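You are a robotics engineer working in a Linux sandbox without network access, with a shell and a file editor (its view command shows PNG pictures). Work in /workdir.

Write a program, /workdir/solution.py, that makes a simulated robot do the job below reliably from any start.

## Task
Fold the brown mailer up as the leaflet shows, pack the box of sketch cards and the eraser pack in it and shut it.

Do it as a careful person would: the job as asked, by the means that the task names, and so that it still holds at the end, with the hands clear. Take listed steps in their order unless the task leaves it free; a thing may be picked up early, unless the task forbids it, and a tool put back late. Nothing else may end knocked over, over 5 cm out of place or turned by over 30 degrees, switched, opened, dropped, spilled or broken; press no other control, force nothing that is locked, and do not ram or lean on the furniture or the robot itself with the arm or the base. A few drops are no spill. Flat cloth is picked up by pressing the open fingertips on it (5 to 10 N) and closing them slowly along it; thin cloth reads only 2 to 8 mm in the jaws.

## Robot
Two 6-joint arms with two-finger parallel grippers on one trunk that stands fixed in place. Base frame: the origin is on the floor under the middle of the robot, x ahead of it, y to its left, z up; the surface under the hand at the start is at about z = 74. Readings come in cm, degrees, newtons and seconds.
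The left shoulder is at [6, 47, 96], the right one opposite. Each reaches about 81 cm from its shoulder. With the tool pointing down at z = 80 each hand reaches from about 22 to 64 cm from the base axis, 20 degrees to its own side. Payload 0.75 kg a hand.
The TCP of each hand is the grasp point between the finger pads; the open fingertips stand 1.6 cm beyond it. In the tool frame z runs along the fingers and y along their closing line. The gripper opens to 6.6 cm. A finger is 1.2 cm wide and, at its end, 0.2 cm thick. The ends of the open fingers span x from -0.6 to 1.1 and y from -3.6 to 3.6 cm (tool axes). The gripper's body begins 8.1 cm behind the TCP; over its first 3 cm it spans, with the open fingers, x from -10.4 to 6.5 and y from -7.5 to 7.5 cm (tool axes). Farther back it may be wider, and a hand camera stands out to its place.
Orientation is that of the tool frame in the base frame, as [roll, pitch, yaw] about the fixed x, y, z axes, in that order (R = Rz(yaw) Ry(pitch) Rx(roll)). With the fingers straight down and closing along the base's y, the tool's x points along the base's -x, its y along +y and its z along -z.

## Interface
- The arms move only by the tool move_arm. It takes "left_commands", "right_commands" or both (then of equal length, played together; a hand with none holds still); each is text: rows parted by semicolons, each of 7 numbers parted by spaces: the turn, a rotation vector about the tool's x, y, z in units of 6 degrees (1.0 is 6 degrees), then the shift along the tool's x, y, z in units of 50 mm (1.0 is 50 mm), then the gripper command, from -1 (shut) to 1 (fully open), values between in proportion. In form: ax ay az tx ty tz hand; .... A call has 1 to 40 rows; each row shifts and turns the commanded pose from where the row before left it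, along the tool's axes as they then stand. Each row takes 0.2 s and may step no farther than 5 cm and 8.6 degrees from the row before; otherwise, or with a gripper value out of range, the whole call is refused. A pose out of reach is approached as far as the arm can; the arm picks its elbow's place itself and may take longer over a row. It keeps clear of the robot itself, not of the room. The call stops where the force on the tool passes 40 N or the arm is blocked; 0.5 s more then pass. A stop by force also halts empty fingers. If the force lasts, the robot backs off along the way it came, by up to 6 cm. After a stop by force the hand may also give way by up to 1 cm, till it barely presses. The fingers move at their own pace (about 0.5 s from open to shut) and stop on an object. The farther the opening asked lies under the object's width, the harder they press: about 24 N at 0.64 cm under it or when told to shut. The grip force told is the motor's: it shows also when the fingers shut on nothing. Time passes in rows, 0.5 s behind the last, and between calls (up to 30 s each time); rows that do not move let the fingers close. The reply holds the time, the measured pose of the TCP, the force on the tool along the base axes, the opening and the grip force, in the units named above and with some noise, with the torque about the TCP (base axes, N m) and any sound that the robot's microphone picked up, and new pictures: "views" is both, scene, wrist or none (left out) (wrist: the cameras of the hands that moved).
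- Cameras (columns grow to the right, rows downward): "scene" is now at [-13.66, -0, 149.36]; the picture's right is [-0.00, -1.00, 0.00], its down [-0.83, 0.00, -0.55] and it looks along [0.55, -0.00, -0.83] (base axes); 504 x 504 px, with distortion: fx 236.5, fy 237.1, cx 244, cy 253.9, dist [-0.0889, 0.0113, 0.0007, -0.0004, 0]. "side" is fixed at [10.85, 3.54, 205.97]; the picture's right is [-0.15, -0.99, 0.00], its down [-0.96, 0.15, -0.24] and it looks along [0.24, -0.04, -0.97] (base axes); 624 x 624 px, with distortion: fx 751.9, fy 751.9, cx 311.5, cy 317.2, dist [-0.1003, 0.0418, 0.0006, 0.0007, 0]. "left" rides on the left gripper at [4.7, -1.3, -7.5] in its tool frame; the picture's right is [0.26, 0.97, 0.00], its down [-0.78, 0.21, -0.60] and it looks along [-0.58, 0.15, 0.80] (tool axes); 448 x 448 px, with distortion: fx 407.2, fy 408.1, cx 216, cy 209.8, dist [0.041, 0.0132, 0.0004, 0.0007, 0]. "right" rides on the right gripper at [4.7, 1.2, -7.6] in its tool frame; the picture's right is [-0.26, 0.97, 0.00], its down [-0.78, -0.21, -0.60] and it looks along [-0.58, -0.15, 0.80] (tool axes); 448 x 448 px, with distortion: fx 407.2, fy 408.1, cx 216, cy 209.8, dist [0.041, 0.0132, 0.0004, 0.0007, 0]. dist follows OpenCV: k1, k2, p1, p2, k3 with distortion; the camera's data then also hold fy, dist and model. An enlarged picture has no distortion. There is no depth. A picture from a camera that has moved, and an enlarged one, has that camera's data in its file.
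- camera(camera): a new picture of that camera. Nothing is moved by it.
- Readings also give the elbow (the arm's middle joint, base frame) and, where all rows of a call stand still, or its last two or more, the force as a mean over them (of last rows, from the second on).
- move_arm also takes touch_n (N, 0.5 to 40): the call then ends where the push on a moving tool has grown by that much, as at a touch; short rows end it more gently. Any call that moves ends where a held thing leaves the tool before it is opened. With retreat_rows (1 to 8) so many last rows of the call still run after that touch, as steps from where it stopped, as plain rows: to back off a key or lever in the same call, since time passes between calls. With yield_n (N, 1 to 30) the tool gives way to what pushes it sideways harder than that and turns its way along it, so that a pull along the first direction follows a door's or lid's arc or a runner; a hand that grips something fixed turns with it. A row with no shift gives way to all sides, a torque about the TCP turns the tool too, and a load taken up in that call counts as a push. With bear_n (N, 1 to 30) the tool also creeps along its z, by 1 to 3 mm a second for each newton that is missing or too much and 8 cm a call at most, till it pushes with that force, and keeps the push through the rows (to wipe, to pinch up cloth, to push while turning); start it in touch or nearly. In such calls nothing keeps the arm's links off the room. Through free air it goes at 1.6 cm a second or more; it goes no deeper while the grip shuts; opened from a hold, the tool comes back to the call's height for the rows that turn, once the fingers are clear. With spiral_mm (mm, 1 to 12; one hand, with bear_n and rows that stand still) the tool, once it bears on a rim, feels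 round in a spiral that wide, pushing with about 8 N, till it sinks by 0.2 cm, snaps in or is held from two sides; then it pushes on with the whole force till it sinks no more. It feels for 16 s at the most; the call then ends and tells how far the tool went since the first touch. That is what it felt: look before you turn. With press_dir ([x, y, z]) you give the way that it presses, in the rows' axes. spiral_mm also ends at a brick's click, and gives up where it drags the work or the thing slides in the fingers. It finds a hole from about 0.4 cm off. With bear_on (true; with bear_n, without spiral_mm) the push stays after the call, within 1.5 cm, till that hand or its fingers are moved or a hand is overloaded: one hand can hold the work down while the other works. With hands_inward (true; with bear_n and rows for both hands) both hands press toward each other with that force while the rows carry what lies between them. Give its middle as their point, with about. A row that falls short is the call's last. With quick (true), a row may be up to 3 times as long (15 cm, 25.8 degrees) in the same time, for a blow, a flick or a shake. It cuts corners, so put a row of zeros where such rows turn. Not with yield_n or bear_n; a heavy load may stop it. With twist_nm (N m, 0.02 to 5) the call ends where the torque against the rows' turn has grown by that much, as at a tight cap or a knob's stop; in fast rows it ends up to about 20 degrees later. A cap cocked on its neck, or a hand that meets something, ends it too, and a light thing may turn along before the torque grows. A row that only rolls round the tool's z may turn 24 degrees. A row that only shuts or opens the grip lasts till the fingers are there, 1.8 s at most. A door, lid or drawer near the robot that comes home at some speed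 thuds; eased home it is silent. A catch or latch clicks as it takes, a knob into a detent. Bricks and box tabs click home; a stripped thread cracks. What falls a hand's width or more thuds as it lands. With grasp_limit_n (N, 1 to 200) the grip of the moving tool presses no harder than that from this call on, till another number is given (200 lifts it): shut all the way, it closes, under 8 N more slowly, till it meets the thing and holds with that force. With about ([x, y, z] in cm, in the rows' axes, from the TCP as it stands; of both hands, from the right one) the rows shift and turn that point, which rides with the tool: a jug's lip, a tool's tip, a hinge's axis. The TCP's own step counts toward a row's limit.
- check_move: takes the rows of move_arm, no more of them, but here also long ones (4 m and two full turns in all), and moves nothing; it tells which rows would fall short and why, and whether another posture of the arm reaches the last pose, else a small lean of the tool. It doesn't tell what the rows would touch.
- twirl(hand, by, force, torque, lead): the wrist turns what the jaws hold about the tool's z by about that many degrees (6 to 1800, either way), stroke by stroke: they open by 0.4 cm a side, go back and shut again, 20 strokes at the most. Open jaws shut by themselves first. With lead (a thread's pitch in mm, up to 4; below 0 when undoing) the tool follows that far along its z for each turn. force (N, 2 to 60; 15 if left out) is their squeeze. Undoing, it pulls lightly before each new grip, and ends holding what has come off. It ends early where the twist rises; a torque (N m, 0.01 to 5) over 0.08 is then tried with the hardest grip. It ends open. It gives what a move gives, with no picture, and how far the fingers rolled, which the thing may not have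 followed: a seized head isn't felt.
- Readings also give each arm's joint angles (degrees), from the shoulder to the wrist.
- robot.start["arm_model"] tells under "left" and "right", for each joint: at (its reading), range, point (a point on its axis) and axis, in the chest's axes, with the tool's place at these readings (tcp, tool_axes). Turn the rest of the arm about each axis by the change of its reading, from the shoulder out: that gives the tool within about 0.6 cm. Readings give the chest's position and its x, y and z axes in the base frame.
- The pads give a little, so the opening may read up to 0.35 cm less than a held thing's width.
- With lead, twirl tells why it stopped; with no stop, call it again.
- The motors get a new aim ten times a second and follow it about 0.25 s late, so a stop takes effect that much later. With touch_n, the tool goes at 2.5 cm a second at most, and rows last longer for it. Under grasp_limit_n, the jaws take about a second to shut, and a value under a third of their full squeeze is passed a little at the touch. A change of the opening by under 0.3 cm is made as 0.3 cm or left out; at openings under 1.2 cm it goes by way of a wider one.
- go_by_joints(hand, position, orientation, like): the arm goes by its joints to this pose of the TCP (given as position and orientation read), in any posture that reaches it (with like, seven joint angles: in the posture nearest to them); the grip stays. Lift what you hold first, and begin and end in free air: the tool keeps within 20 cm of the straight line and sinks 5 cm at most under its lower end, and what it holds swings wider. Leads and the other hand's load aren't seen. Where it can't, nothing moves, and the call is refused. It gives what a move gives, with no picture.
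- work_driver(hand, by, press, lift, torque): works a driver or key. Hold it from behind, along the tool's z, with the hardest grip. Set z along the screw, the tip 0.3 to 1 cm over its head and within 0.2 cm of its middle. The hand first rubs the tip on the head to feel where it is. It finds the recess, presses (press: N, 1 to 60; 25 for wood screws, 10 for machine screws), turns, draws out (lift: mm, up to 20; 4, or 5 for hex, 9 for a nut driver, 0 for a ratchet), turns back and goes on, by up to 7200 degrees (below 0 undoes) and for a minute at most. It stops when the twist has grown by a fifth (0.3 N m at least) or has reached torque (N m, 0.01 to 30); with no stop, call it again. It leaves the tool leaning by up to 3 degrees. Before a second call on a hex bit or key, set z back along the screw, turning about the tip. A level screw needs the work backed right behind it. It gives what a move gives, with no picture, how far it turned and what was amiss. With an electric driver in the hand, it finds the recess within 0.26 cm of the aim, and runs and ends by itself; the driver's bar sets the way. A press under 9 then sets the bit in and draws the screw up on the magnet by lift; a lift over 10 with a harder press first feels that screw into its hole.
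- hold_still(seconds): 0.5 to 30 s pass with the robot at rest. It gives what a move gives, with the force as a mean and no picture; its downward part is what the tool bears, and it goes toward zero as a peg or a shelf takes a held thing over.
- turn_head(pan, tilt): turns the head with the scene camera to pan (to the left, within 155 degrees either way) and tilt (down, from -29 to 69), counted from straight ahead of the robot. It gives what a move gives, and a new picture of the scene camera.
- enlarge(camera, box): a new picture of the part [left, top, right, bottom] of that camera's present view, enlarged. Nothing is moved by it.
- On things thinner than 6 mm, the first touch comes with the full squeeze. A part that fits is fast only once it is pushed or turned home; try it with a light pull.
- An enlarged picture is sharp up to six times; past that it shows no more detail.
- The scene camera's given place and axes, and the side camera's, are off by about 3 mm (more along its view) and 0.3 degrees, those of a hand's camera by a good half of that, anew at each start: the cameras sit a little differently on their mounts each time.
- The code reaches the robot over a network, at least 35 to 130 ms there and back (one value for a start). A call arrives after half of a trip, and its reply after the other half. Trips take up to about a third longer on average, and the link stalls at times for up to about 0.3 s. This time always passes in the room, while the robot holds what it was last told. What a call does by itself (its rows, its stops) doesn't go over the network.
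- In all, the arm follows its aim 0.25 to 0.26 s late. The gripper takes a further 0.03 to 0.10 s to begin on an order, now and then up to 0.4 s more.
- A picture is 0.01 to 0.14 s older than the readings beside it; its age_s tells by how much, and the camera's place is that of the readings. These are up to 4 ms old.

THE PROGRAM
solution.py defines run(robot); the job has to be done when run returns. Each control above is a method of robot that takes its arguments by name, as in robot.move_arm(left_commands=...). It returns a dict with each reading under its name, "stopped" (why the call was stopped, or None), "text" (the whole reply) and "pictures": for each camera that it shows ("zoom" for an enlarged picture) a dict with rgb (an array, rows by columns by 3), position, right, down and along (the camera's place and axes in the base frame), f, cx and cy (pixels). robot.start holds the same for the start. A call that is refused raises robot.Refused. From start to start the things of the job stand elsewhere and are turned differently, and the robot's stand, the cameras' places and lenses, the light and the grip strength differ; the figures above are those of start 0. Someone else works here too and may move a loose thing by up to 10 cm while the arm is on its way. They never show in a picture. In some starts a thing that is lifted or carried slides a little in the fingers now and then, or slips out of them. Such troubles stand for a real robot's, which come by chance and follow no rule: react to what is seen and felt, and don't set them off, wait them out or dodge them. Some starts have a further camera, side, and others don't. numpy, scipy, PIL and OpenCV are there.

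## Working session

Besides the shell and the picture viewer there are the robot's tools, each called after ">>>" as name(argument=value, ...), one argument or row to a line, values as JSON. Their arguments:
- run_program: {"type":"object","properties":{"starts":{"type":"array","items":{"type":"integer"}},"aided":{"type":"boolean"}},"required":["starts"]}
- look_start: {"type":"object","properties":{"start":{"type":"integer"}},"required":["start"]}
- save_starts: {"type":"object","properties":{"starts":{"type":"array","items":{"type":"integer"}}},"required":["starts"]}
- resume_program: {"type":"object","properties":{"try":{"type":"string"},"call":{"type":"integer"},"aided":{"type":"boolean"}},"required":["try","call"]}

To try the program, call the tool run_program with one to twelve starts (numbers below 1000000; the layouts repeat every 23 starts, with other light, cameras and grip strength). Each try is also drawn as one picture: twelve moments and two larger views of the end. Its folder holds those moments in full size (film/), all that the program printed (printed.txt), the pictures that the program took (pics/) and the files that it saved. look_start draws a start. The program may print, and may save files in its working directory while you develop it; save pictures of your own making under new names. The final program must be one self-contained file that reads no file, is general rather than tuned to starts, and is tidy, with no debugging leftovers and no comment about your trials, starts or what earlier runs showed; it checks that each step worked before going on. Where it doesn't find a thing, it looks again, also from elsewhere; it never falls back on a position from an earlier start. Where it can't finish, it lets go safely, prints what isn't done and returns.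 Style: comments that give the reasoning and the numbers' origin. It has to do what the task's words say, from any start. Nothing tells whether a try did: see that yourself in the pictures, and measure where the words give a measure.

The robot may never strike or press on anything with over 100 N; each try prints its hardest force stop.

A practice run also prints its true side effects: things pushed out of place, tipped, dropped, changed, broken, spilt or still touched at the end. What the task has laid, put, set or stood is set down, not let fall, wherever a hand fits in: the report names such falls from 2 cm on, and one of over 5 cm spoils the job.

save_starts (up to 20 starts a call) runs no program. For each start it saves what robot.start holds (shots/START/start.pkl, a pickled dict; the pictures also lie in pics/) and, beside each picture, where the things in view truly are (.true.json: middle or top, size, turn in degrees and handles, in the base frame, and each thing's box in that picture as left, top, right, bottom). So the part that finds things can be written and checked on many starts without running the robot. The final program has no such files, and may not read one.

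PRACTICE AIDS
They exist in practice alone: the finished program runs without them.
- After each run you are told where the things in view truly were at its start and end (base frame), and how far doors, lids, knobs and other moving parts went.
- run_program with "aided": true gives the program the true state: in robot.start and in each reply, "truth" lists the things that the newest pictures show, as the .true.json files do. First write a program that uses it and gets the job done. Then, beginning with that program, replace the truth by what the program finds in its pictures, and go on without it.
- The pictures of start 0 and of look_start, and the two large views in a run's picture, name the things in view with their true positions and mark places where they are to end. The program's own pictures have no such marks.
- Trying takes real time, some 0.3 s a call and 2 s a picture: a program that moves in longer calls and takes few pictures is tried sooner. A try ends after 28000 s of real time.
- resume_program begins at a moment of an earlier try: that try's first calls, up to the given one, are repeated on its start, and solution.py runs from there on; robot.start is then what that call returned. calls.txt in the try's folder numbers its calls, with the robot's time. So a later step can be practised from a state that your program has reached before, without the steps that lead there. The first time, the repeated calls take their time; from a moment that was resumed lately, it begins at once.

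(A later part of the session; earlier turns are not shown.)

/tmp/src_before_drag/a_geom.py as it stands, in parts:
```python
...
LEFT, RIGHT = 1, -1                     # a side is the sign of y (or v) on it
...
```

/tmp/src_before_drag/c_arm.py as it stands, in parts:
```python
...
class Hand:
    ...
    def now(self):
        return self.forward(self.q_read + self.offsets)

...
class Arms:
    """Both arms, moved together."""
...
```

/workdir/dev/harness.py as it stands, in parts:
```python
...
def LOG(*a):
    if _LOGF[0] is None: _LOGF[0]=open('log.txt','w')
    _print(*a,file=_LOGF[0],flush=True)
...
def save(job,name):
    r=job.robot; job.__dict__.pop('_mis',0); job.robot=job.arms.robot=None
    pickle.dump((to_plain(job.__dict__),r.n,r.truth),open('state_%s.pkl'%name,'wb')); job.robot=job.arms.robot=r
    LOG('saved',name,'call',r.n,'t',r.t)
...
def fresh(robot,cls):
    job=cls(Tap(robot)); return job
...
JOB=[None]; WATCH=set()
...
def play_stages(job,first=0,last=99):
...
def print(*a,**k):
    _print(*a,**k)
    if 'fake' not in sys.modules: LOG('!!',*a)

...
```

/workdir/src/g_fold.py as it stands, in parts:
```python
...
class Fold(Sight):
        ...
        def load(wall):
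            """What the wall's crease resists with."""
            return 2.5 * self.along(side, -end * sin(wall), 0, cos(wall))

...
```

```bash
cd /workdir; cat src/i_lid.py; ls dev; cat dev/mk.sh; cat /tmp/J.py
```

```text
# ---------------------------------------------------------------------------
# Shutting the lid. Wings and tuck flap are bent no more than needed, since it
# is their spring against the walls that keeps the lid down.
# ---------------------------------------------------------------------------

def leaning(back):
    """A left hand whose fingers close along u; it leans out, away from the hand that holds the box."""
    return turn(Y, back) @ aim(LEFT, np.interp(back, (-25, 0), (14, 24)), 0, -90)


class Lid(Pack):
    """Folds the tuck flap and the wings, and shuts the lid."""

    def bend_flap(self, side):
        """Pinch the tuck flap by its end and turn it in; from 118 degrees it springs back to half of that."""
        first, peak = self.angles["tuck"], 118

        @noted(self, lambda bend: {"tuck": bend})
        def at(bend):
            F = panel_frames({**self.angles, "tuck": bend})["tuck"]
            return self.M @ mirrored(side, F @ pose([TUCK_U + 2.5, 6.0, CARD / 2], edgewise(1, 35)))

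        self.hold_rim(-side, -2, 8.95)
        self.come({side: [at(first) @ pose(-7 * Z), at(first) @ pose(-4 * Z)]}, 3.5)
        self.arms.move({side: at(first)}, speed=1.2)
        self.pinch(side)
        self.arms.move({side: [at(b) for b in steps(first, peak) + steps(peak, 58)]}, speed=0.8)
        self.arms.move({}, grip={side: 3}, rest=1)
        self.leave({side: [at(58) @ pose(-7 * Z)]})
        self.unhold(-side)
        self.angles["tuck"] = 57

    def wings_in(self, goal):
        """Pinch both wings, turn them in and lower the lid by them, till the side walls keep them in.

        At a lid angle of 58 degrees the fingers are just above the walls; let go, the lid rises to about 30.
        """
        wing, lid, low = ("wing", LEFT), self.angles["lid"], 58
        bent = {s: self.angles["wing", s] for s in SIDES}

        @noted(self, lambda side, bend, lid: {("wing", side): bend, "lid": lid})
        def at(side, bend, lid):
            tip = folded(wing, {**self.angles, "lid": lid, wing: bend}, 18.7, WING_V + 3.0)
            F = panel_frames({**self.angles, "lid": lid, wing: min(bend, 85)})[wing]      # the hands must not meet
            return self.M @ mirrored(side, pose(tip, F[:3, :3] @ edgewise(-1, -53 - 0.25 * lid)))

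        self.come({s: [at(s, bent[s], lid) @ pose(-7 * Z), at(s, bent[s], lid) @ pose(-4 * Z)] for s in SIDES}, 3.5)
        self.arms.move({s: at(s, bent[s], lid) for s in SIDES}, speed=1.2)
        self.pinch(*SIDES)
        self.M = goal           # the wrists need room between the box and the robot
        self.arms.move({s: at(s, bent[s], 0) for s in SIDES}, speed=0.6)
        self.arms.move({s: [at(s, b, 0) for b in np.linspace(bent[s], 92, 11)] for s in SIDES}, speed=0.6)
        self.expect_card(*SIDES)
        lids = steps(0, low)
        # The lid's crease resists more the farther it is bent.
        loads = [-np.interp(a, (0, 20, 50), (0, 2, 4)) * self.along(LEFT, cos(a + 22), 0, sin(a + 22)) for a in lids]
        self.arms.move({s: [at(s, 92, a) for a in lids] for s in SIDES}, push={s: loads for s in SIDES}, speed=0.6)
        self.robot.hold_still(seconds=SET_TIME)
        self.arms.move({}, push={s: 0 * Z for s in SIDES})
        self.arms.move({}, grip={s: 1.6 for s in SIDES}, rest=1)
        out = {s: at(s, 92, low) @ pose(-3.5 * Z) for s in SIDES}
        self.leave({s: [out[s], shifted(out[s], self.along(s, 0, 6, 2))] for s in SIDES})
        self.angles.update({"lid": 30, "tuck": 48, **{("wing", s): 79 for s in SIDES}})

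    def spots(self, lid, bend, radius):
        """Where the two fingers touch the outer faces of lid and flap."""
        angles = {**self.angles, "lid": lid, "tuck": bend}
        return folded("lid", angles, TUCK_U - 3, 2, -CARD / 2), folded("tuck", angles, TUCK_U + radius, 2, -CARD / 2)

    def on_lid(self, side, lid, opening=5.5):
        """The hand with one finger on the lid and the other clear in front of the box."""
        T = pose(self.spots(lid, 90, 3)[0], leaning(np.interp(lid, (73, 80, 90), (-22, -15, -12))))
        return self.M @ mirrored(side, finger(T, opening, X))

    def tuck_in(self, side):
        """Take the corner between lid and flap in the fingers, steer the flap behind the front wall and press down.

        The flap's tip passes the wall's top at a lid angle of 67 degrees, and has to be bent by 101 then;
        a bend of 118 leaves the finger 1 cm to spare.
        """
        lid, bend, hand = self.angles["lid"], self.angles["tuck"], self.arms[side]
        level = max(52, lid)            # here the flap still swings clear of the wall
        trim = np.zeros(3)

        def gap(*state):
            return min(6.2, norm(np.subtract(*self.spots(*state))))

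        @noted(self, lambda lid, bend, radius: {"lid": lid, "tuck": bend})
        def at(*state):
            A, B = self.spots(*state)
            lean = min(np.interp(state[0], (30, 52), (-6, 4)), np.degrees(np.arctan2(B[2] - A[2], A[0] - B[0])))
            return shifted(self.M @ mirrored(side, finger(pose(B, leaning(lean)), gap(*state), -X)), trim)

        def go(states, inward, down):
            """The creases' resistance varies, so the hand's miss is made good in the next move."""
            self.arms.move({side: [at(*p) for p in states]}, grip={side: [gap(*p) for p in states]},
                           push={side: self.along(side, inward, 0, -down)}, speed=0.5)
            self.expect_at(side, within=2)
            trim[:] = np.clip(hand.lag, [0, 0, -0.3], [0.8, 0, 1.2])

        start = at(lid, bend, 1.2)
        self.come({side: [shifted(start, 3.5 * Z), shifted(start, 1.2 * Z)]}, gap(lid, bend, 1.2))
        self.arms.move({side: [start, start]}, push={side: [0 * Z, -3 * Z]}, speed=0.5)
        go([(a, bend + 25, 1.2) for a in steps(lid, level, 7)], 0, 3)       # the finger's push bends the flap on
        level = min(62, level + 7 * trim[2])        # a hand that is 1 cm low has the lid 7 degrees farther down
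        self.angles.update({"lid": level, "tuck": bend + 18, **{("wing", s): 88 for s in SIDES}})
        self.hold_rim(-side, -0.5, 9.15)        # only now is the lid low enough for the other hand
        self.follow()
        go([(level, bend + 22, 2.4), (level, bend + 22, 3.4)], 0, 2)
        go([(level, b, 3.4) for b in steps(bend + 22, 118, 8)], 1.8, 2)
        go([(a, 118, 3.4) for a in steps(level, 64, 5)], 1, 3.5)
        go([(a, 114, 3.4) for a in steps(64, 73, 4)], 0, 5.5)
        # The flap's finger rises before it opens, or it would catch on the front wall.
        self.arms.move({side: [shifted(self.on_lid(side, 73, opening), trim * Z) for opening in (3.8, 5.5)]},
                       grip={side: [3.8, 5.5]}, speed=0.5)
        self.press_lid(side, 73)
        self.unhold(-side)
        self.unhold(side)

    def press_lid(self, side, first):
        """Press the lid home from the angle first, and keep it there till its crease has set."""
        lids = steps(first, 90, 6)
        self.arms.move({side: [self.on_lid(side, a) for a in lids]}, speed=0.4, rest=2,
                       push={side: [-np.interp(a, (80, 90), (5, 9)) * Z for a in lids]})
        self.angles.update({"lid": 90, "tuck": 90})
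        self.expect_at(side, within=1.3)
        self.robot.hold_still(seconds=SET_TIME)

    def raise_lid(self, side):
        """The flap has come down outside the front wall: hook the shut fingers under its edge and lift the lid by it.

        The flap straightens under the load; the wings' friction keeps the lid where it is left.
        """
        top, R = 46, aim(side, 50, 0, 0)

        @noted(self, lambda lid, *more: {"lid": lid, "tuck": 10})
        def at(lid, v=5.5):
            """Leaning as they do, the fingers meet the flap's edge 2.5 cm above their tips."""
            u, _, w = folded("tuck", {**self.angles, "lid": lid, "tuck": 10}, TUCK_U + 2.4, 0)
            return self.place(side, u, v, w - 2.5, R)

        under = self.place(side, -HALF_U - 2, 5.5, 2.5, R)
        self.hold_rim(-side, -0.5, 9.15)
        self.come({side: [shifted(under, self.along(side, 0, 7, 9)), shifted(under, self.along(side, 0, 5, 1))]}, 0)
        self.arms.move({side: [under] + [at(a) for a in steps(max(80, self.angles["lid"]), top, 7)]}, speed=0.6)
        self.leave({side: [at(top + 12, 10), at(top + 12, 13)]}, speed=1.5)
        self.unhold(-side)
        self.angles.update({"lid": top + 4, "tuck": 45})

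    def press_again(self, side):
        """The flap is in, but the lid stands proud."""
        start = self.on_lid(side, self.angles["lid"])
        self.come({side: [shifted(start, 5 * Z), shifted(start, 1.2 * Z)]}, 5.5)
        self.press_lid(side, self.angles["lid"])
        self.unhold(side)


an1.py
an2.py
an3.py
an4.py
an5.py
brief.sh
cal.pkl
data.py
dry.py
dry_all.py
exp_lid.py
exp_pack.py
exp_shut.py
fake.py
final.sh
flatfit.py
harness.py
layouts.py
lib0.py
lib1.py
lid.sh
log.sh
mk.sh
model.py
mont.py
plan.py
rect.py
show.py
sub.py
vt.py
#!/bin/bash
# build a development solution.py from src/*, the harness and the experiment on stdin
cd /workdir; cat src/[a-y]_*.py dev/harness.py - > solution.py; python3 -m py_compile solution.py; rm -rf __pycache__
class J(Logged,Job):
    def follow(self):
        b=self.M; super().follow(); LOG('FOLLOW',P3(b),P3(self.M),'err',P3(inv(aided_M(self))@self.M) if self.D is not None else '')
```

```bash
cd /workdir; cat dev/harness.py; cat dev/dry.py; cat dev/layouts.py | head -30; cat dev/dry_all.py
```

```text
# ---- development harness
import pickle, glob, os, copy, traceback
np.set_printoptions(precision=2, suppress=True, linewidth=200)
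TN={'front wall':'front','back wall':'back','lid':'lid'}
for _s in SIDES:
    for _a,_b in (('outer wall','outer'),('wall top','rim'),('inner wall','inner'),('front ear','front ear'),('back ear','back ear'),('lid wing','wing')): TN[NAME[_s]+' '+_a]=(_b,_s)
def short(n): return n if isinstance(n,str) else ''.join(w[0] for w in n[0].split()).upper()+{'outer':'u','rim':'m','inner':'n','wing':'g'}.get(n[0],'')+'LR'[n[1]<0].lower()
class Tap:
    def __init__(s,robot,n=0):
        s._r=robot; s.start=robot.start; s.Refused=robot.Refused; s.n=n; s.truth={}; s.fresh={}; s.t=0; s.note(robot.start)
    def note(s,r):
        s.t=r.get('t',s.t)
        for t in r.get('truth') or []:
            n=t['name'].replace('brown mailer ',''); n=TN.get(n,'tuck' if 'tuck' in n else n); s.truth[n]=t; s.fresh[n]=s.n
        if r.get('stopped') or 'heard' in r.get('text',''): LOG('   keys',[k for k in r if not k.startswith(('left_','right_'))])
        if 'text' in r:
            for l in r['text'].split('\n'):
                if l and not l.startswith(('left_','right_','left joints','right joints','t:','chest','head','picture')) and 'it has an f' not in l and 'stops so far' not in l and 'truth' not in l: LOG('   >>',l[:200])
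    def __getattr__(s,name):
        def f(**k):
            s.n+=1; r=getattr(s._r,name)(**k); s.note(r); return r
        return f
_LOGF=[None]; _print=print
def LOG(*a):
    if _LOGF[0] is None: _LOGF[0]=open('log.txt','w')
    _print(*a,file=_LOGF[0],flush=True)
def true_M(job):
    t=job.robot.truth['brown mailer']; return flat_pose(t['centre'][0],t['centre'][1],74.,t['yaw']+90)
def true_angles(job): return {k:v['now'] for k,v in job.robot.truth.items() if 'now' in v}
def T(job,label='',cam='scene',half=20):
    if cam=='scene': job.zoom(apply(job.M,[2,0,3]),half)
    elif cam=='side':
        c=View(job.side_pic); Q=apply(inv(c.given),apply(job.M,[2,0,3])); x,y=c.pixels(Q); d=half/Q[2]*c.f[0]
        job.robot.enlarge(camera='side',box=[int(x-d),int(y-d),int(x+d),int(y+d)])
    elif cam: job.robot.camera(camera=cam)
    R=job.robot; t=R.truth.get('brown mailer')
    if t: LOG('T#%d'%R.n,label,t['centre'],t['yaw']+90,'tilt',t['tilt'],' '.join('%s=%.0f%s'%(short(k),v['now'],'' if R.fresh[k]==R.n else '?') for k,v in sorted(R.truth.items(),key=lambda kv:str(kv[0])) if 'now' in v and abs(v['now'])>.5))
def S(job,*sides):
    for s in sides:
        h=job.arms[s]; Mi=inv(job.M)
        LOG('  #%d'%job.robot.n,NAME[s][0],'at',(Mi@h.now)[:3,3],'lag',Mi[:3,:3]@h.lag,'F',Mi[:3,:3]@h.force,'o',h.width,'w%d'%h.q_read[4])
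def save(job,name):
    r=job.robot; job.__dict__.pop('_mis',0); job.robot=job.arms.robot=None
    pickle.dump((to_plain(job.__dict__),r.n,r.truth),open('state_%s.pkl'%name,'wb')); job.robot=job.arms.robot=r
    LOG('saved',name,'call',r.n,'t',r.t)
def to_plain(o):
    if isinstance(o,dict): return {k:to_plain(v) for k,v in o.items()}
    if isinstance(o,(list,tuple)): return type(o)(to_plain(v) for v in o)
    if type(o).__name__ in globals() and hasattr(o,'__dict__'): return {'__cls__':type(o).__name__,'d':to_plain(o.__dict__)}
    return o
def from_plain(o):
    if isinstance(o,dict):
        if '__cls__' in o:
            x=object.__new__(globals()[o['__cls__']]); x.__dict__=from_plain(o['d']); return x
        return {k:from_plain(v) for k,v in o.items()}
    if isinstance(o,(list,tuple)): return type(o)(from_plain(v) for v in o)
    return o
def load(robot,cls,run,name):
    d,n,truth=pickle.load(open(glob.glob('/workdir/runs/%s*/state_%s.pkl'%(run,name))[0],'rb'))
    job=object.__new__(cls); job.__dict__=from_plain(d); job.robot=job.arms.robot=Tap(robot,n)
    job.arms.__dict__.setdefault('adrift',job.arms.__dict__.pop('stopped',{1,-1})); job.arms.__dict__.setdefault('cramped',False)
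    for h in job.arms.hands.values(): h.__dict__.setdefault('barred',[])
    for k,v in truth.items(): job.robot.truth.setdefault(k,v); job.robot.fresh.setdefault(k,0)
    return job
def fresh(robot,cls):
    job=cls(Tap(robot)); return job
T_=T
def noted(job,angles): return lambda f:f
def Q(job,s,label=''):
    h=job.arms[s]; LOG('  q',label,h.q_read.astype(int),'err',h.q_goal-h.q_read,'way',h.way.round(0).astype(int),'lag',h.lag,'F',h.force)
def truth_pose(job):
    R=job.robot; A=[];B=[]; F=panel_frames(true_angles(job))
    for k,t in R.truth.items():
        if 'pivot' in t and R.fresh[k]==R.n and k in PANELS and (PANELS[k].parent=='floor' or k[0] in('rim','inner') and abs(R.truth.get(('outer',k[1]),{}).get('now',99))<5):
            A.append(apply(F[PANELS[k].parent],PANELS[k].hinge)[:2]); B.append(t['pivot'][:2])
    t=R.truth['brown mailer']; A=np.array(A+[[0,0]]); B=np.array(B+[t['centre'][:2]])
    f=lambda x:np.r_[(A@turn(Z,x[2])[:2,:2].T+x[:2]-B).ravel()/.04,(x[2]-t['yaw']-90)/.3]
    return least_squares(f,[*t['centre'][:2],t['yaw']+90],loss='soft_l1').x
def sync(job,label='',off=(-.67,0,-.45)):
    T(job,label); x=truth_pose(job)+off; job.M=flat_pose(x[0],x[1],74,x[2]); job.angles=true_angles(job)
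def true_item(job,name,off=(-.67,0)):
    t=job.robot.truth[name]; return flat_pose(t['centre'][0]+off[0],t['centre'][1]+off[1],74,t['yaw'])

# ---- automatic log of the moves
import sys
JOB=[None]; WATCH=set()
_move=Arms.move
def logged_move(self,paths,grip=None,push=None,**k):
    fr=sys._getframe(1); names=[]
    while fr and len(names)<2:
        if fr.f_code.co_name not in('<lambda>','step','until','logged_move'): names.append((fr.f_code.co_name,fr.f_lineno))
        fr=fr.f_back
    job=JOB[0]
    try: return _move(self,paths,grip,push,**k)
    finally:
        if job is not None and not getattr(job,'dry',0):
            Mi=inv(job.M) if job.M is not None else np.eye(4); o=''
            for s in SIDES:
                if s in paths or s in (grip or {}) or s in (push or {}):
                    h=self[s]; f=lambda v,d:' '.join('%.*f'%(d,x) for x in v)
                    o+=' | %s %s lag %s F %s o%.2f'%(NAME[s][0],f((Mi@h.now)[:3,3],1),f(Mi[:3,:3]@h.lag,1),f(Mi[:3,:3]@h.force,0),h.width)
            LOG('  #%d %s:%d<%s%s'%(job.robot.n,*names[0],names[1][0],o))
            if names[0][0] in WATCH or names[1][0] in WATCH and names[0][0] not in('leave','come'): T(job,'')
Arms.move=logged_move
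DATA=[]
def pack_view(v): return dict(png=cv2.imencode('.png',v.rgb)[1],f=v.f,centre=v.centre,dist=v.dist,given=v.given,pose=v.pose)
def keep(job,kind,**more):
    """a record for working on the vision offline"""
    R=job.robot; DATA.append(dict(kind=kind,n=R.n,views=[pack_view(v) for v in VIEWS],hands=[(h.now,h.opening) for h in job.arms.hands.values()],
        truth=copy.deepcopy(R.truth),fresh=dict(R.fresh),D=getattr(job,'D',None),palettes={k:dict(vars(p)) for k,p in job.palettes.items()},**more))
    pickle.dump(DATA[-1],open('data2.pkl','ab')); DATA.clear(); VIEWS.clear()
VIEWS=[]
TRUE_NAME={RIGHT:'box of sketch cards',LEFT:'eraser pack'}
def aided_M(job):
    x=truth_pose(job); return job.D@flat_pose(x[0],x[1],74,x[2])
def aided_item(job,item):
    t=job.robot.truth[TRUE_NAME[item.side]]; return job.D@flat_pose(t['centre'][0],t['centre'][1],t['foot_top_z'][0],t['yaw'])
def P3(T): return '(%.2f %.2f %.1f)'%(T[0,3],T[1,3],yaw_of(T))
class Logged:
    """uses no truth; logs it where there is some"""
    def zoom(self,*a):
        v=super().zoom(*a); VIEWS.append(v); return v
    def hand_view(self,*a):
        v=super().hand_view(*a); VIEWS.append(v); return v
    def prepare(self):
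        super().prepare(); self.D=None
        if self.robot.truth: x=truth_pose(self); self.D=self.M@inv(flat_pose(x[0],x[1],74,x[2])); LOG('D',P3(self.D))
        LOG('M',P3(self.M),'easel %.1f %.1f leaflet %.1f table %.1f'%(self.easel_x,self.easel_y,self.leaflet_x,self.table_x))
        for s in SIDES: LOG('offsets',self.arms[s].offsets,'mount',self.arms[s].mount[:3,3])
        for k,p in self.palettes.items(): LOG('palette',k,np.array(list(vars(p).values()))*[100,100,1,100,100])
        keep(self,'prepare',M=self.M)
    def misfit(self,*a):
        m=super().misfit(*a); self._mis=getattr(self,'_mis',[])+[round(float(m),1)]; return m
    def look(self,creases=()):
        prior=dict(M0=self.M,angles0=dict(self.angles),creases=list(creases)); self._mis=[]; VIEWS.clear()
        try: super().look(creases)
        finally:
            R=self.robot; ta=true_angles(self); o=''
            if self.D is not None: o='err '+P3(inv(aided_M(self))@self.M)+' tilt %s'%R.truth['brown mailer']['tilt']
            LOG('LOOK #%d t%.0f'%(R.n,R.t),P3(self.M),o,'misfit',self._mis,' '.join('%s=%.0f'%(short(k),a)+('/%.0f'%ta[k] if R.fresh.get(k)==R.n and abs(ta[k]-a)>3 else '') for k,a in self.angles.items() if k in creases or abs(a-prior['angles0'][k])>3 or R.fresh.get(k)==R.n and abs(ta[k]-a)>7))
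            keep(self,'look',M=self.M,angles=dict(self.angles),**prior)
    def expect_unmoved(self):
        VIEWS.clear()
        try: super().expect_unmoved()
        finally:
            if VIEWS:
                if self.D is not None and norm((aided_M(self)-self.M)[:3,3])>.5: LOG('UNMOVED? true',P3(aided_M(self)),'taken',P3(self.M))
                keep(self,'unmoved',M=self.M,angles=dict(self.angles))
    def find(self,item):
        VIEWS.clear()
        try: super().find(item); LOG('FIND',item.name,P3(item.pose),'in M',P3(inv(self.M)@item.pose),'edge'*item.on_edge,'true %s tilt %s'%(P3(aided_item(self,item)),self.robot.truth[TRUE_NAME[item.side]]['tilt']) if self.D is not None else '')
        finally: keep(self,'find',side=item.side,A=item.pose,M=self.M,angles=dict(self.angles))
    def close_look(self,item):
        VIEWS.clear(); A=None
        try: A=super().close_look(item); LOG('CLOSE',P3(inv(item.pose)@A)); return A
        finally: keep(self,'close',side=item.side,A0=item.pose,A=A,on_edge=item.on_edge)
def play_stages(job,first=0,last=99):
    JOB[0]=job
    for k,(_,stage) in list(enumerate(job.stages()))[first:last+1]:
        LOG('==== stage',k)
        try: stage()
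        except Trouble as e: print('NOT DONE:',e); return
        save(job,'s%d'%k)
    print('all done, t=%.0f'%job.robot.t)

def print(*a,**k):
    _print(*a,**k)
    if 'fake' not in sys.modules: LOG('!!',*a)

def load_at(robot,cls,run,name,n):
    """the job as it was after the look that ended at call n"""
    job=load(robot,cls,run,name); f=open(glob.glob('/workdir/runs/%s*/data2.pkl'%run)[0],'rb')
    while True:
        r=pickle.load(f)
        if r['kind']=='look' and r['n']==n: break
    job.M,job.angles=r['M'],r['angles']; job.robot.n=n
    s=job.robot._r.hold_still(seconds=0.5)
    for h in job.arms.hands.values(): h.read(s); h.opening=h.width; h.adopt(h.forward(h.q_read+h.sag))
    return job
#!/usr/bin/env python3
"""dry.py <<EOF ... script using j ... EOF : runs the program's motions with ideal arms and reports tight places."""
import sys; sys.path.insert(0,'/workdir/dev'); import fake,numpy as np,cv2,traceback,pickle
G=fake.source(); globals().update({k:v for k,v in G.items() if k[0]!='_'})
NOTES=[]; SHOTS=[]; OBST={}; ONLY=[]
def noted(job,angles):
    def deco(f):
        def g(*a,**k):
            T=f(*a,**k); NOTES.append((T,angles(*a,**k))); return T
        return g
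    return deco
G['noted']=noted
for n in ('S','T_','T','LOG','sync'): globals()[n]=G[n]=lambda *a,**k:None
def hand_cloud(T,o,k=3): return np.vstack([apply(P,fake.PARTS[a]['S'][::k]) for a,P in fake.part_poses(T,o).items()])
def card_gaps(M,ang,T,o):
    F=panel_frames(ang); PP=fake.part_poses(T,o); out={}; c=apply(T,[0,0,-11])
    tips=[apply(T,[0,sg*o/2,0]) for sg in (1,-1)]
    for n in F:
        W=apply(M@F[n],fake.panel_samples(G,n)); W=W[np.linalg.norm(W-c,axis=1)<15]
        if not len(W): continue
        for a,P in PP.items():
            V=W[np.linalg.norm(W-tips[a=='f-'],axis=1)>1.7] if a[0]=='f' else W
            if len(V):
                d=fake.sd(a,P,V).min()-.125
                if d<(.1 if a[0]=='f' else 1.0): out[short(n)+'/'+(a[0] if a[0]=='f' else a)]=min(d,out.get(short(n)+'/'+a[0],9))
    return out
class DryArms(Arms):
    def __init__(s,job):
        s.job=job; s.hands=fake.hands(G); s.quiet=False; s.carrying=False; s.adrift=set(); s.cramped=False
        for k,h in s.hands.items():
            A=job.parked(k); h.q_goal=h.q_read=h.inverse(A,h.at); h.opening=h.width=OPEN; h.sag=np.zeros(6)
    def play(s,rows,options):
        rows={k:[x[:2] for x in r] for k,r in rows.items()}; n=len(next(iter(rows.values()))); bad={}
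        def low(key,v,i):
            if v<bad.get(key,(99,))[0]: bad[key]=(v,i)
        for i in range(n):
            for k,r in rows.items():
                h=s[k]; T,o=r[i]; q=h.inverse(T,h.q_goal); t=NAME[k][0]+':'
                if np.abs(q-h.q_goal).max()>22: low(t+'jump',-np.abs(q-h.q_goal).max(),i)
                h.q_goal=h.q_read=q; h.opening=o; h.width=max(o,getattr(s,'held',.25))
                reach=norm(T[:3,3]-21.55*T[:3,2]-[6,k*47,96]); m=np.minimum(q-h.limits[:,0],h.limits[:,1]-q)
                if reach>57.5: low(t+'reach',58.5-reach,i)
                if m.min()<10: low(t+'limit%d'%(m.argmin()+1),m.min(),i)
                if q[4]<15: low(t+'pitch',q[4],i)
            if s.quiet or (i%2 and i<n-1): continue
            ang=dict(s.job.angles)
            for k,r in rows.items():
                if NOTES:
                    d=[norm(N[:3,3]-r[i][0][:3,3])+norm(N[:3,:3]-r[i][0][:3,:3]) for N,_ in NOTES]
                    if min(d)<1: ang.update(NOTES[int(np.argmin(d))][1])
            for k,h in s.hands.items():
                T,o=h.goal,h.opening; t=NAME[k][0]+':'
                if k in rows or ang!=s.job.angles:
                    for key,v in card_gaps(s.job.M,ang,T,o).items(): low(t+key,v,i)
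                if k in rows:
                    d,a,w=fake.hand_room(T,o)
                    if d<(1.5 if w=='plate' else .8): low(t+w+'/'+a,d,i)
                    if OBST:
                        W=hand_cloud(T,o)
                        for nm,(B,size) in OBST.items():
                            d=(np.abs(apply(inv(B),W)-[0,0,size[2]/2])-np.array(size)/2).max(1).min()
                            if d<3: low(t+nm,d,i)
            hh=fake.hand_hand(s[1].goal,s[1].opening,s[-1].goal,s[-1].opening)
            if hh[0]<2.5: low('HH/%s/%s'%hh[1:],hh[0],i)
            s.last=ang
        if ONLY: bad={k:v for k,v in bad.items() if any(o in k for o in ONLY)}
        if bad:
            fr=[f for f in traceback.extract_stack() if f.name not in('move','play','<module>','logged_move')]
            print('%s:%s<%s [%d]'%(fr[-1].name if fr else '',(fr[-1].lineno if fr else 0),fr[-2].name if len(fr)>1 else '',n),' '.join('%s=%.1f@%d'%(k,*v) for k,v in bad.items()))
        return {'stopped':None}
    def take(s,reply,moved): pass
class Dummy:
    def __getattr__(s,n): return lambda **k:{}
def dry(cls,x=34,angles=None,lane=0):
    j=object.__new__(cls); j.lane=lane; j.latched=set(); j.easel_x=43.5; j.easel_y=lane+34; j.leaflet_x=65; j.table_x=22; j.expect_unmoved=lambda:None; j.close_look=lambda it:it.pose; j.expect_held=lambda it:None; j.M=flat_pose(x,lane,74,0); j.angles={**{n:0. for n in PANELS if n!='floor'},**(angles or {})}; j.arms=DryArms(j); j.robot=Dummy(); j.dry=True; return j
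def snap(j,ang=None): SHOTS.append((j.M,{**j.angles,**(ang or {})},[(h.goal,h.opening) for h in j.arms.hands.values()]))
exec(sys.stdin.read())
if SHOTS: cv2.imwrite('/workdir/pics/m.png',np.vstack([fake.draw(G,M,a,h,size=300) for M,a,h in SHOTS])[...,::-1])
LAY=[((31.8,-3.1,-107),(51.7,-25.3,31),(53.6,14.7,-160)),((39.2,-14.4,-89),(54.5,-30.6,164),(55.5,4.5,-156)),((36.1,1.2,-97),(46.7,-21,114),(49.8,29,160)),((33.2,-1.1,-122),(35.2,-29.3,-79),(54.3,23.3,-133)),((35.9,-5.5,-121),(50.4,-34.3,160),(63.7,12.1,114)),((37.5,9.1,-109),(52.5,-27.2,132),(61.3,29.7,168)),((33.8,-2,-107),(48.8,-25,-50),(29.8,25.6,105)),((32.3,4,-87),(35.5,-26.8,113),(50,33.9,5)),((34,1.2,-102),(45.2,-25.2,77),(51.1,20.3,-157)),((31.5,-7.1,-78),(50.6,-29.5,93),(54,19.8,-167)),((31.1,2.7,-88),(44,-31.3,-50),(53.5,23.2,83)),((36.6,-5.9,-82),(54.8,-19.6,155),(55.1,31.8,-24))]
def all_steps(lane,x0=34,xs=(35.5,39,39,41,47)):
    j=dry(Job,x0,lane=lane)
    j.M=flat_pose(33.2,-1.1,74,-32); j.drag(j.station(x0))
    j.pry_ear(RIGHT,'back'); j.raise_wall(RIGHT,'back'); j.set_wall('back',j.station(xs[0])); j.drag(j.station(xs[1]))
    j.pry_ear(RIGHT,'front'); j.raise_wall(RIGHT,'front'); j.set_wall('front',j.station(xs[2]))
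    for s in SIDES: j.hold_floor(-s); j.fold_ear(s,'front'); j.fold_ear(s,'back'); j.unhold(-s)
    for s in SIDES: j.lift_side(s); j.roll_side(s)
    for it in ITEMS:
        T=j.M@pose([*it.goes,CARD])@item_grip(0,PACKING_LEAN); j.come({it.side:[shifted(T,6.5*Z),T]},4)
        j.leave({it.side:[T@pose(-11*Z)]})
    OBST.pop('eraser',0); OBST.pop('cards',0)
    j.M=j.station(xs[3]); j.bend_flap(RIGHT); j.wings_in(flat_pose(xs[4],0,74,0)); j.tuck_in(RIGHT)
```

```bash
cd /workdir; python3 - <<'E'
from PIL import Image
import glob
ims=[]
for s in (22,18):
    fs=sorted(glob.glob('runs/096_start%d/film/*.png'%s))
    for f in fs[3:9]:
        im=Image.open(f).convert('RGB'); w,h=im.size
        ims.append(im.crop((int(w*0.05),int(h*0.22),int(w*0.65),int(h*0.66))).resize((540,396),Image.LANCZOS)); print(f,im.size)
m=Image.new('RGB',(1620,396*4))
for i,im in enumerate(ims): m.paste(im,((i%3)*540,(i//3)*396))
m.save('pics/m.png')
E
```

```text
runs/096_start22/film/03_103s.png (640, 400)
runs/096_start22/film/04_159s.png (640, 400)
runs/096_start22/film/05_206s.png (640, 400)
runs/096_start22/film/06_303s.png (640, 400)
runs/096_start22/film/07_382s.png (640, 400)
runs/096_start22/film/08_548s.png (640, 400)
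runs/096_start18/film/03_106s.png (640, 400)
runs/096_start18/film/04_160s.png (640, 400)
runs/096_start18/film/05_228s.png (640, 400)
runs/096_start18/film/06_295s.png (640, 400)
runs/096_start18/film/07_421s.png (640, 400)
runs/096_start18/film/08_599s.png (640, 400)
```

View /workdir/pics/m.png

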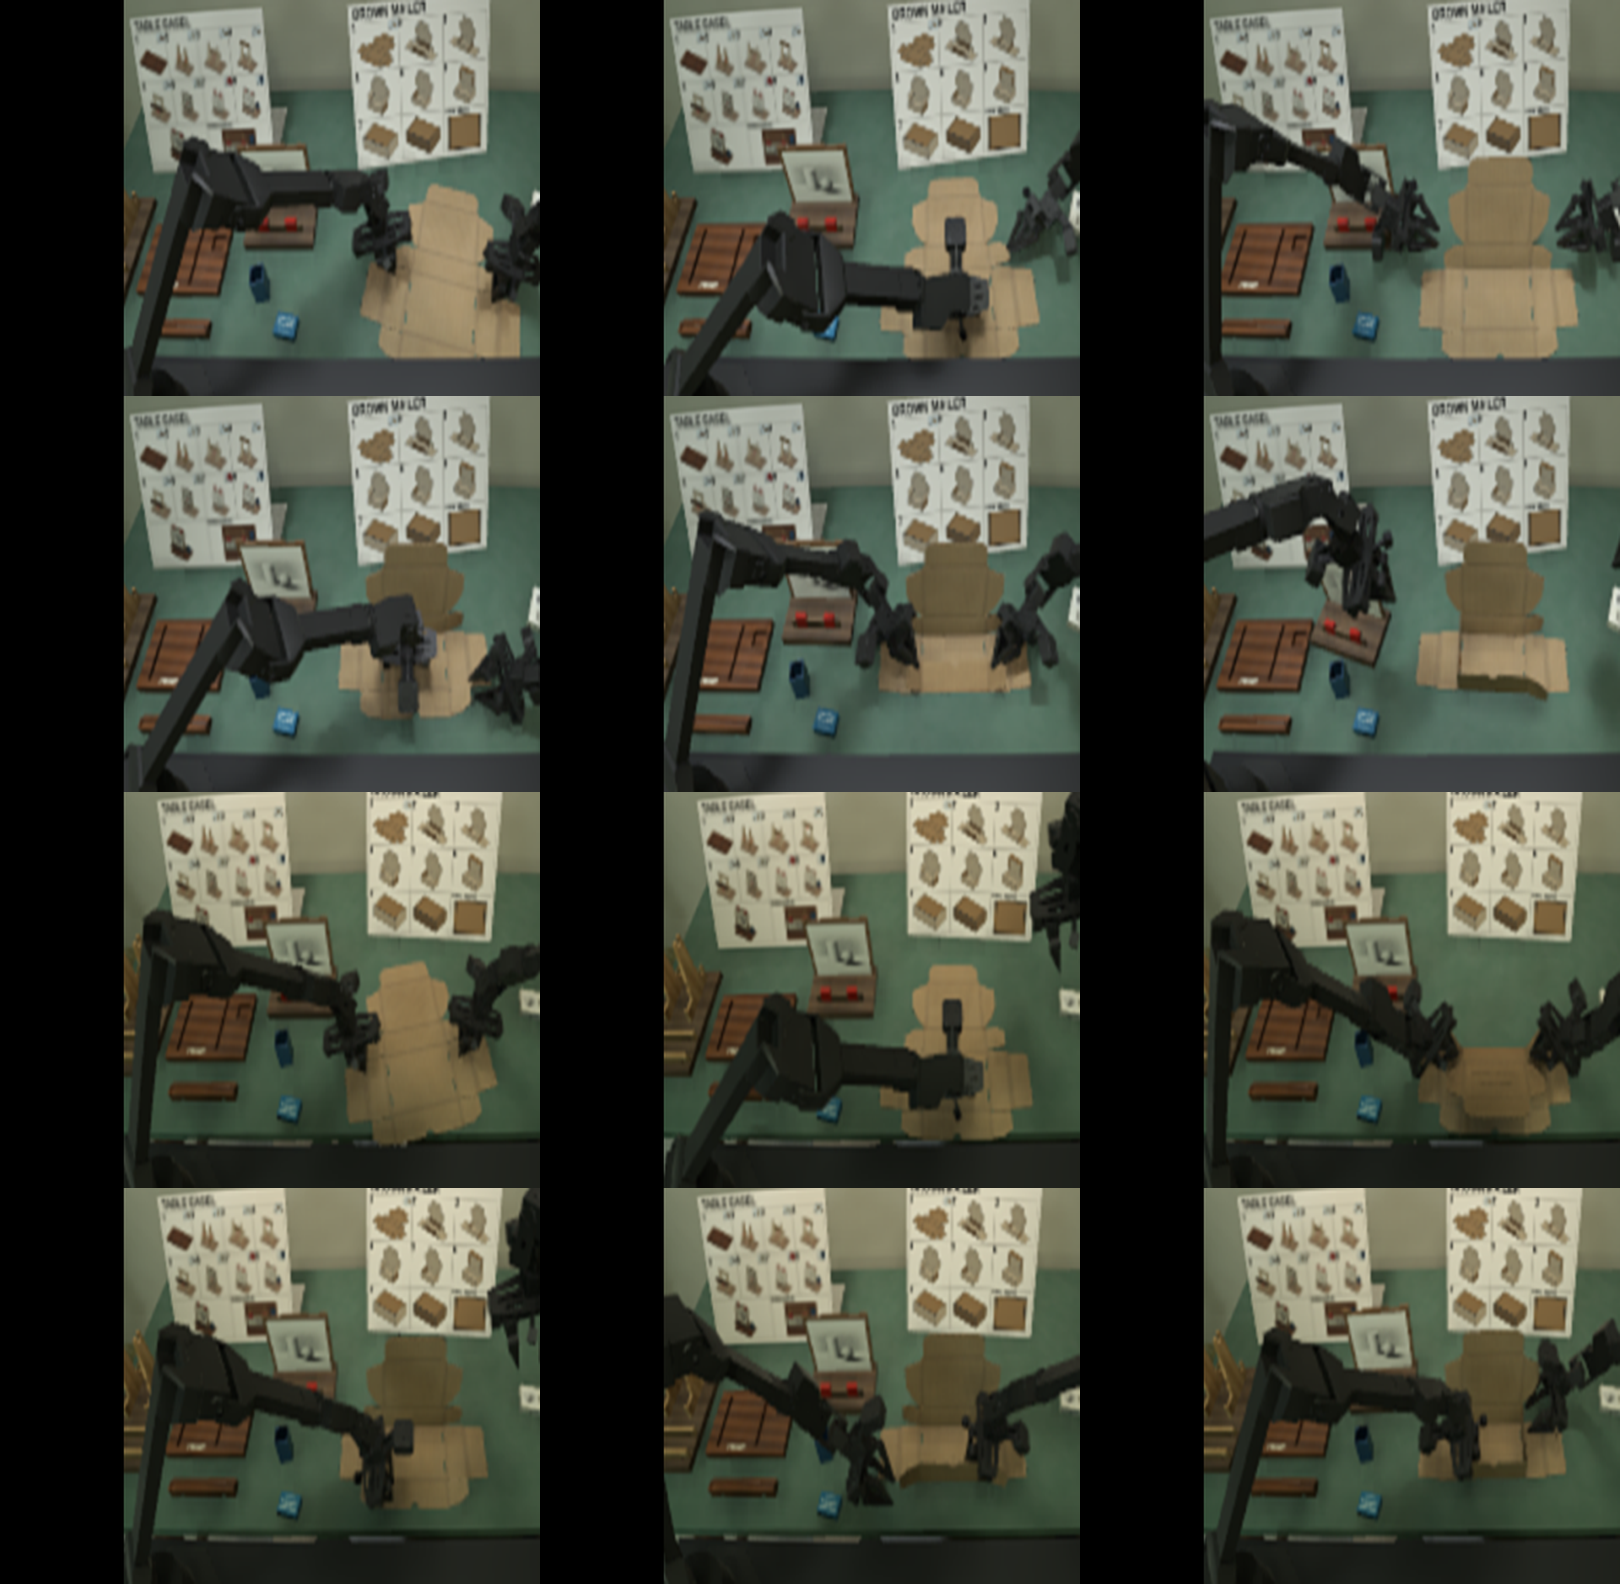

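```bash
cd /workdir; cat dev/fake.py | head -90; python3 - <<'E'
import json,glob
f=sorted(glob.glob('/workdir/shots/*/pics/000_scene.true.json'))
print(len(f))
for x in f[:1]:
    for t in json.load(open(x)):
        if 'mailer' not in t['name']: print({k:v for k,v in t.items() if k in('name','centre','size','yaw','foot_top_z')})
E
```

```text
"""Offline stand-in: ideal kinematics, joint limits, clearances, drawings."""
import sys,glob,pickle,numpy as np,cv2
from scipy.spatial import ConvexHull, cKDTree
def _box(x,y,z): return np.array([[a,b,c] for a in x for b in y for c in z],float)
def _finger(sg):
    P=[]
    for z,x0,x1,y0,y1 in ((0,-.6,.6,0,.2),(-5.3,-2.25,1.95,.42,2.4),(-6.6,-2.85,2.6,.55,2.6),(-9,-2.1,1.9,.55,2.6)):
        P+=list(_box((x0,x1),(sg*y0,sg*y1),(z,)))
    return np.array(P)
def _hull(P):
    h=ConvexHull(P); S=[]
    for s in h.simplices:
        a,b,c=P[s]; n=int(max(np.linalg.norm(a-b),np.linalg.norm(a-c),np.linalg.norm(b-c))/.7)+1
        S+=[a+(b-a)*i/n+(c-a)*k/n for i in range(n+1) for k in range(n+1-i)]
    S=np.array(S); S=S[np.unique(np.round(S/.35).astype(int),axis=0,return_index=True)[1]]
    return dict(P=P,eq=h.equations,S=np.vstack([S,P]),tri=h.simplices)
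PARTS={'f+':_hull(_finger(1)),'f-':_hull(_finger(-1)),'rail':_hull(np.vstack([_box((-1.9,1.9),(-7.5,7.5),(-8.9,-11.7)),_box((-3.9,2.9),(-2.2,2.2),(-10.2,-12))])),
 'd405':_hull(np.array([[x,y,z] for z,x in ((-11.2,-10.5),(-13.7,-11.7),(-15.6,-7.3),(-15,-3.8),(-13,-3.8),(-12.6,-6.5)) for y in (-2.2,2.2)])),
 'cam':_hull(np.array([[x,y,z] for z,x in ((-8.6,5.4),(-9.8,6.4),(-11,4.7),(-9.8,3.8)) for y in (-2.4,2.4)])),
 'wrist':_hull(np.array([[3.8*np.cos(a),3.8*np.sin(a),z] for a in np.arange(8)*np.pi/4 for z in (-12,-24)]))}
def part_poses(T,o):
    out={}
    for n in PARTS:
        D=np.eye(4); D[1,3]={'f+':o/2,'f-':-o/2}.get(n,0); out[n]=T@D
    return out
def _ap(T,P): return P@T[:3,:3].T+T[:3,3]
def sd(n,T,W):
    Q=(W-T[:3,3])@T[:3,:3]; e=PARTS[n]['eq']; return (Q@e[:,:3].T+e[:,3]).max(1)
def hand_hand(Ta,oa,Tb,ob):
    A,B=part_poses(Ta,oa),part_poses(Tb,ob); best=(99,)
    for a in A:
        W=_ap(A[a],PARTS[a]['S'][::2])
        for b in B:
            if np.linalg.norm(W.mean(0)-_ap(B[b],PARTS[b]['P']).mean(0))>20: continue
            d=sd(b,B[b],W).min()
            if d<best[0]: best=(round(float(d),1),a,b)
    return best
def hand_room(T,o):
    best=(99,); fb=99
    for a,P in part_poses(T,o).items():
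        W=_ap(P,PARTS[a]['S'])
        pl=np.maximum(W[:,0]-18.3,W[:,2]-82.2).min()
        if pl<best[0]: best=(round(float(pl),1),a,'plate')
        t=W[:,2].min()-74
        if a[0]!='f' and t<best[0]: best=(round(float(t),1),a,'table')
    return best
_PS={}
def panel_samples(G,name):
    if name not in _PS:
        o=G['PANELS'][name].outline; lo,hi=o.min(0),o.max(0)
        P=[(u,v) for u in np.arange(lo[0],hi[0],.4) for v in np.arange(lo[1],hi[1],.4) if cv2.pointPolygonTest(o.astype(np.float32),(float(u),float(v)),False)>=0]
        for a,b in zip(o,np.roll(o,-1,0)):
            n=int(np.linalg.norm(a-b)/.2)+1; P+=[a+(b-a)*i/n for i in range(n)]
        _PS[name]=np.c_[np.array(P),np.full(len(P),.125)]
    return _PS[name]
def hand_card(G,M,ang,T,o,lim=.6):
    F=G['panel_frames'](ang); out=[]
    PP=part_poses(T,o)
    for n in F:
        W=_ap(M@F[n],panel_samples(G,n))
        for a,P in PP.items():
            d=sd(a,P,W).min()-.125
            if d<lim: out.append((n,a,round(float(d),2)))
    return out
def draw(G,M,ang,hands,views=((0,0),(90,0),(0,89),(35,35)),size=380,half=20,centre=(2,0,7),label=''):
    """views: (azimuth, elevation); azimuth 0 looks from the robot, 90 from the left"""
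    F=G['panel_frames'](ang); polys=[]; Mi=np.linalg.inv(M)
    for n,p in G['PANELS'].items():
        polys.append((_ap(F[n],np.c_[p.outline,np.full(len(p.outline),.125)]),(215,170,110),1))
    for k,(T,o) in enumerate(hands):
        for a,P in part_poses(Mi@T,o).items():
            W=_ap(P,PARTS[a]['P'])
            for t in PARTS[a]['tri']: polys.append((W[t],(110,130,220) if k==0 else (220,110,120),0))
    ims=[]
    for az,el in views:
        az,el=np.radians([az,el]); fw=np.array([np.cos(az)*np.cos(el),-np.sin(az)*np.cos(el),-np.sin(el)]); r=np.array([-np.sin(az),-np.cos(az),0]); dn=np.cross(fw,r)
        im=np.full((size,size,3),245,np.uint8); zb=np.full((size,size),1e9); s=size/2/half; yy,xx=np.mgrid[:size,:size]; edges=[]
        for P,c,e in polys:
            Q=np.c_[(P-centre)@r*s+size/2,(P-centre)@dn*s+size/2,(P-centre)@fw]
            nrm=np.sum(np.cross(Q,np.roll(Q,-1,0)),0); n3=np.sum(np.cross(P,np.roll(P,-1,0)),0); n3/=np.linalg.norm(n3)+1e-9
            if e: edges.append(Q)
            if abs(nrm[2])<1e-3: continue
            m=np.zeros((size,size),np.uint8); cv2.fillPoly(m,[np.round(Q[:,:2]).astype(np.int32)],1); iy,ix=np.nonzero(m)
            z=np.clip(Q[0,2]-(nrm[0]*(ix-Q[0,0])+nrm[1]*(iy-Q[0,1]))/nrm[2],Q[:,2].min(),Q[:,2].max()); ok=z<zb[iy,ix]
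            zb[iy[ok],ix[ok]]=z[ok]; im[iy[ok],ix[ok]]=np.array(c)*(.6+.4*abs(n3@[.3,.5,.81]))
        for Q in edges:
            for a,b in zip(Q,np.roll(Q,-1,0)):
                L=a+(b-a)*np.linspace(0,1,int(np.linalg.norm((a-b)[:2]))+2)[:,None]; ix,iy=np.round(L[:,:2]).astype(int).T
                ok=(ix>=0)&(iy>=0)&(ix<size)&(iy<size); ix,iy,z=ix[ok],iy[ok],L[ok,2]; vis=z<zb[iy,ix]+.4
                im[iy[vis],ix[vis]]=(60,30,0); h=~vis&(np.arange(len(ix))%4==0); im[iy[h],ix[h]]=(120,80,40)
12Traceback (most recent call last):
  File "<stdin>", line 6, in <module>
TypeError: string indices must be integers, not 'str'
```

```bash
cd /workdir; (cat /tmp/J.py; cat <<'E'
_lm=Arms.move
LAST=[None]
def watch_move(self,paths,grip=None,push=None,**k):
    try: return _lm(self,paths,grip,push,**k)
    finally:
        job=JOB[0]
        if job is not None and getattr(job,'watching',0) and LEFT in paths:
            job.robot.camera(camera='scene')
            R=job.robot
            LOG('      HOLDER',[(n,R.truth[n]['centre'],R.truth[n]['yaw'],'' if R.fresh[n]==R.n else '?') for n in ('board holder','drawing board') if n in R.truth],'elbow',R._r.hold_still(seconds=0.5)['left_elbow'] if 0 else '', self[LEFT].now[:3,3])
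Arms.move=watch_move
def run(robot):
    job=fresh(robot,J); play_stages(job,0,3); job.watching=1; play_stages(job,4,5)
E
) | dev/mk.sh
```

```text
(no output)
```

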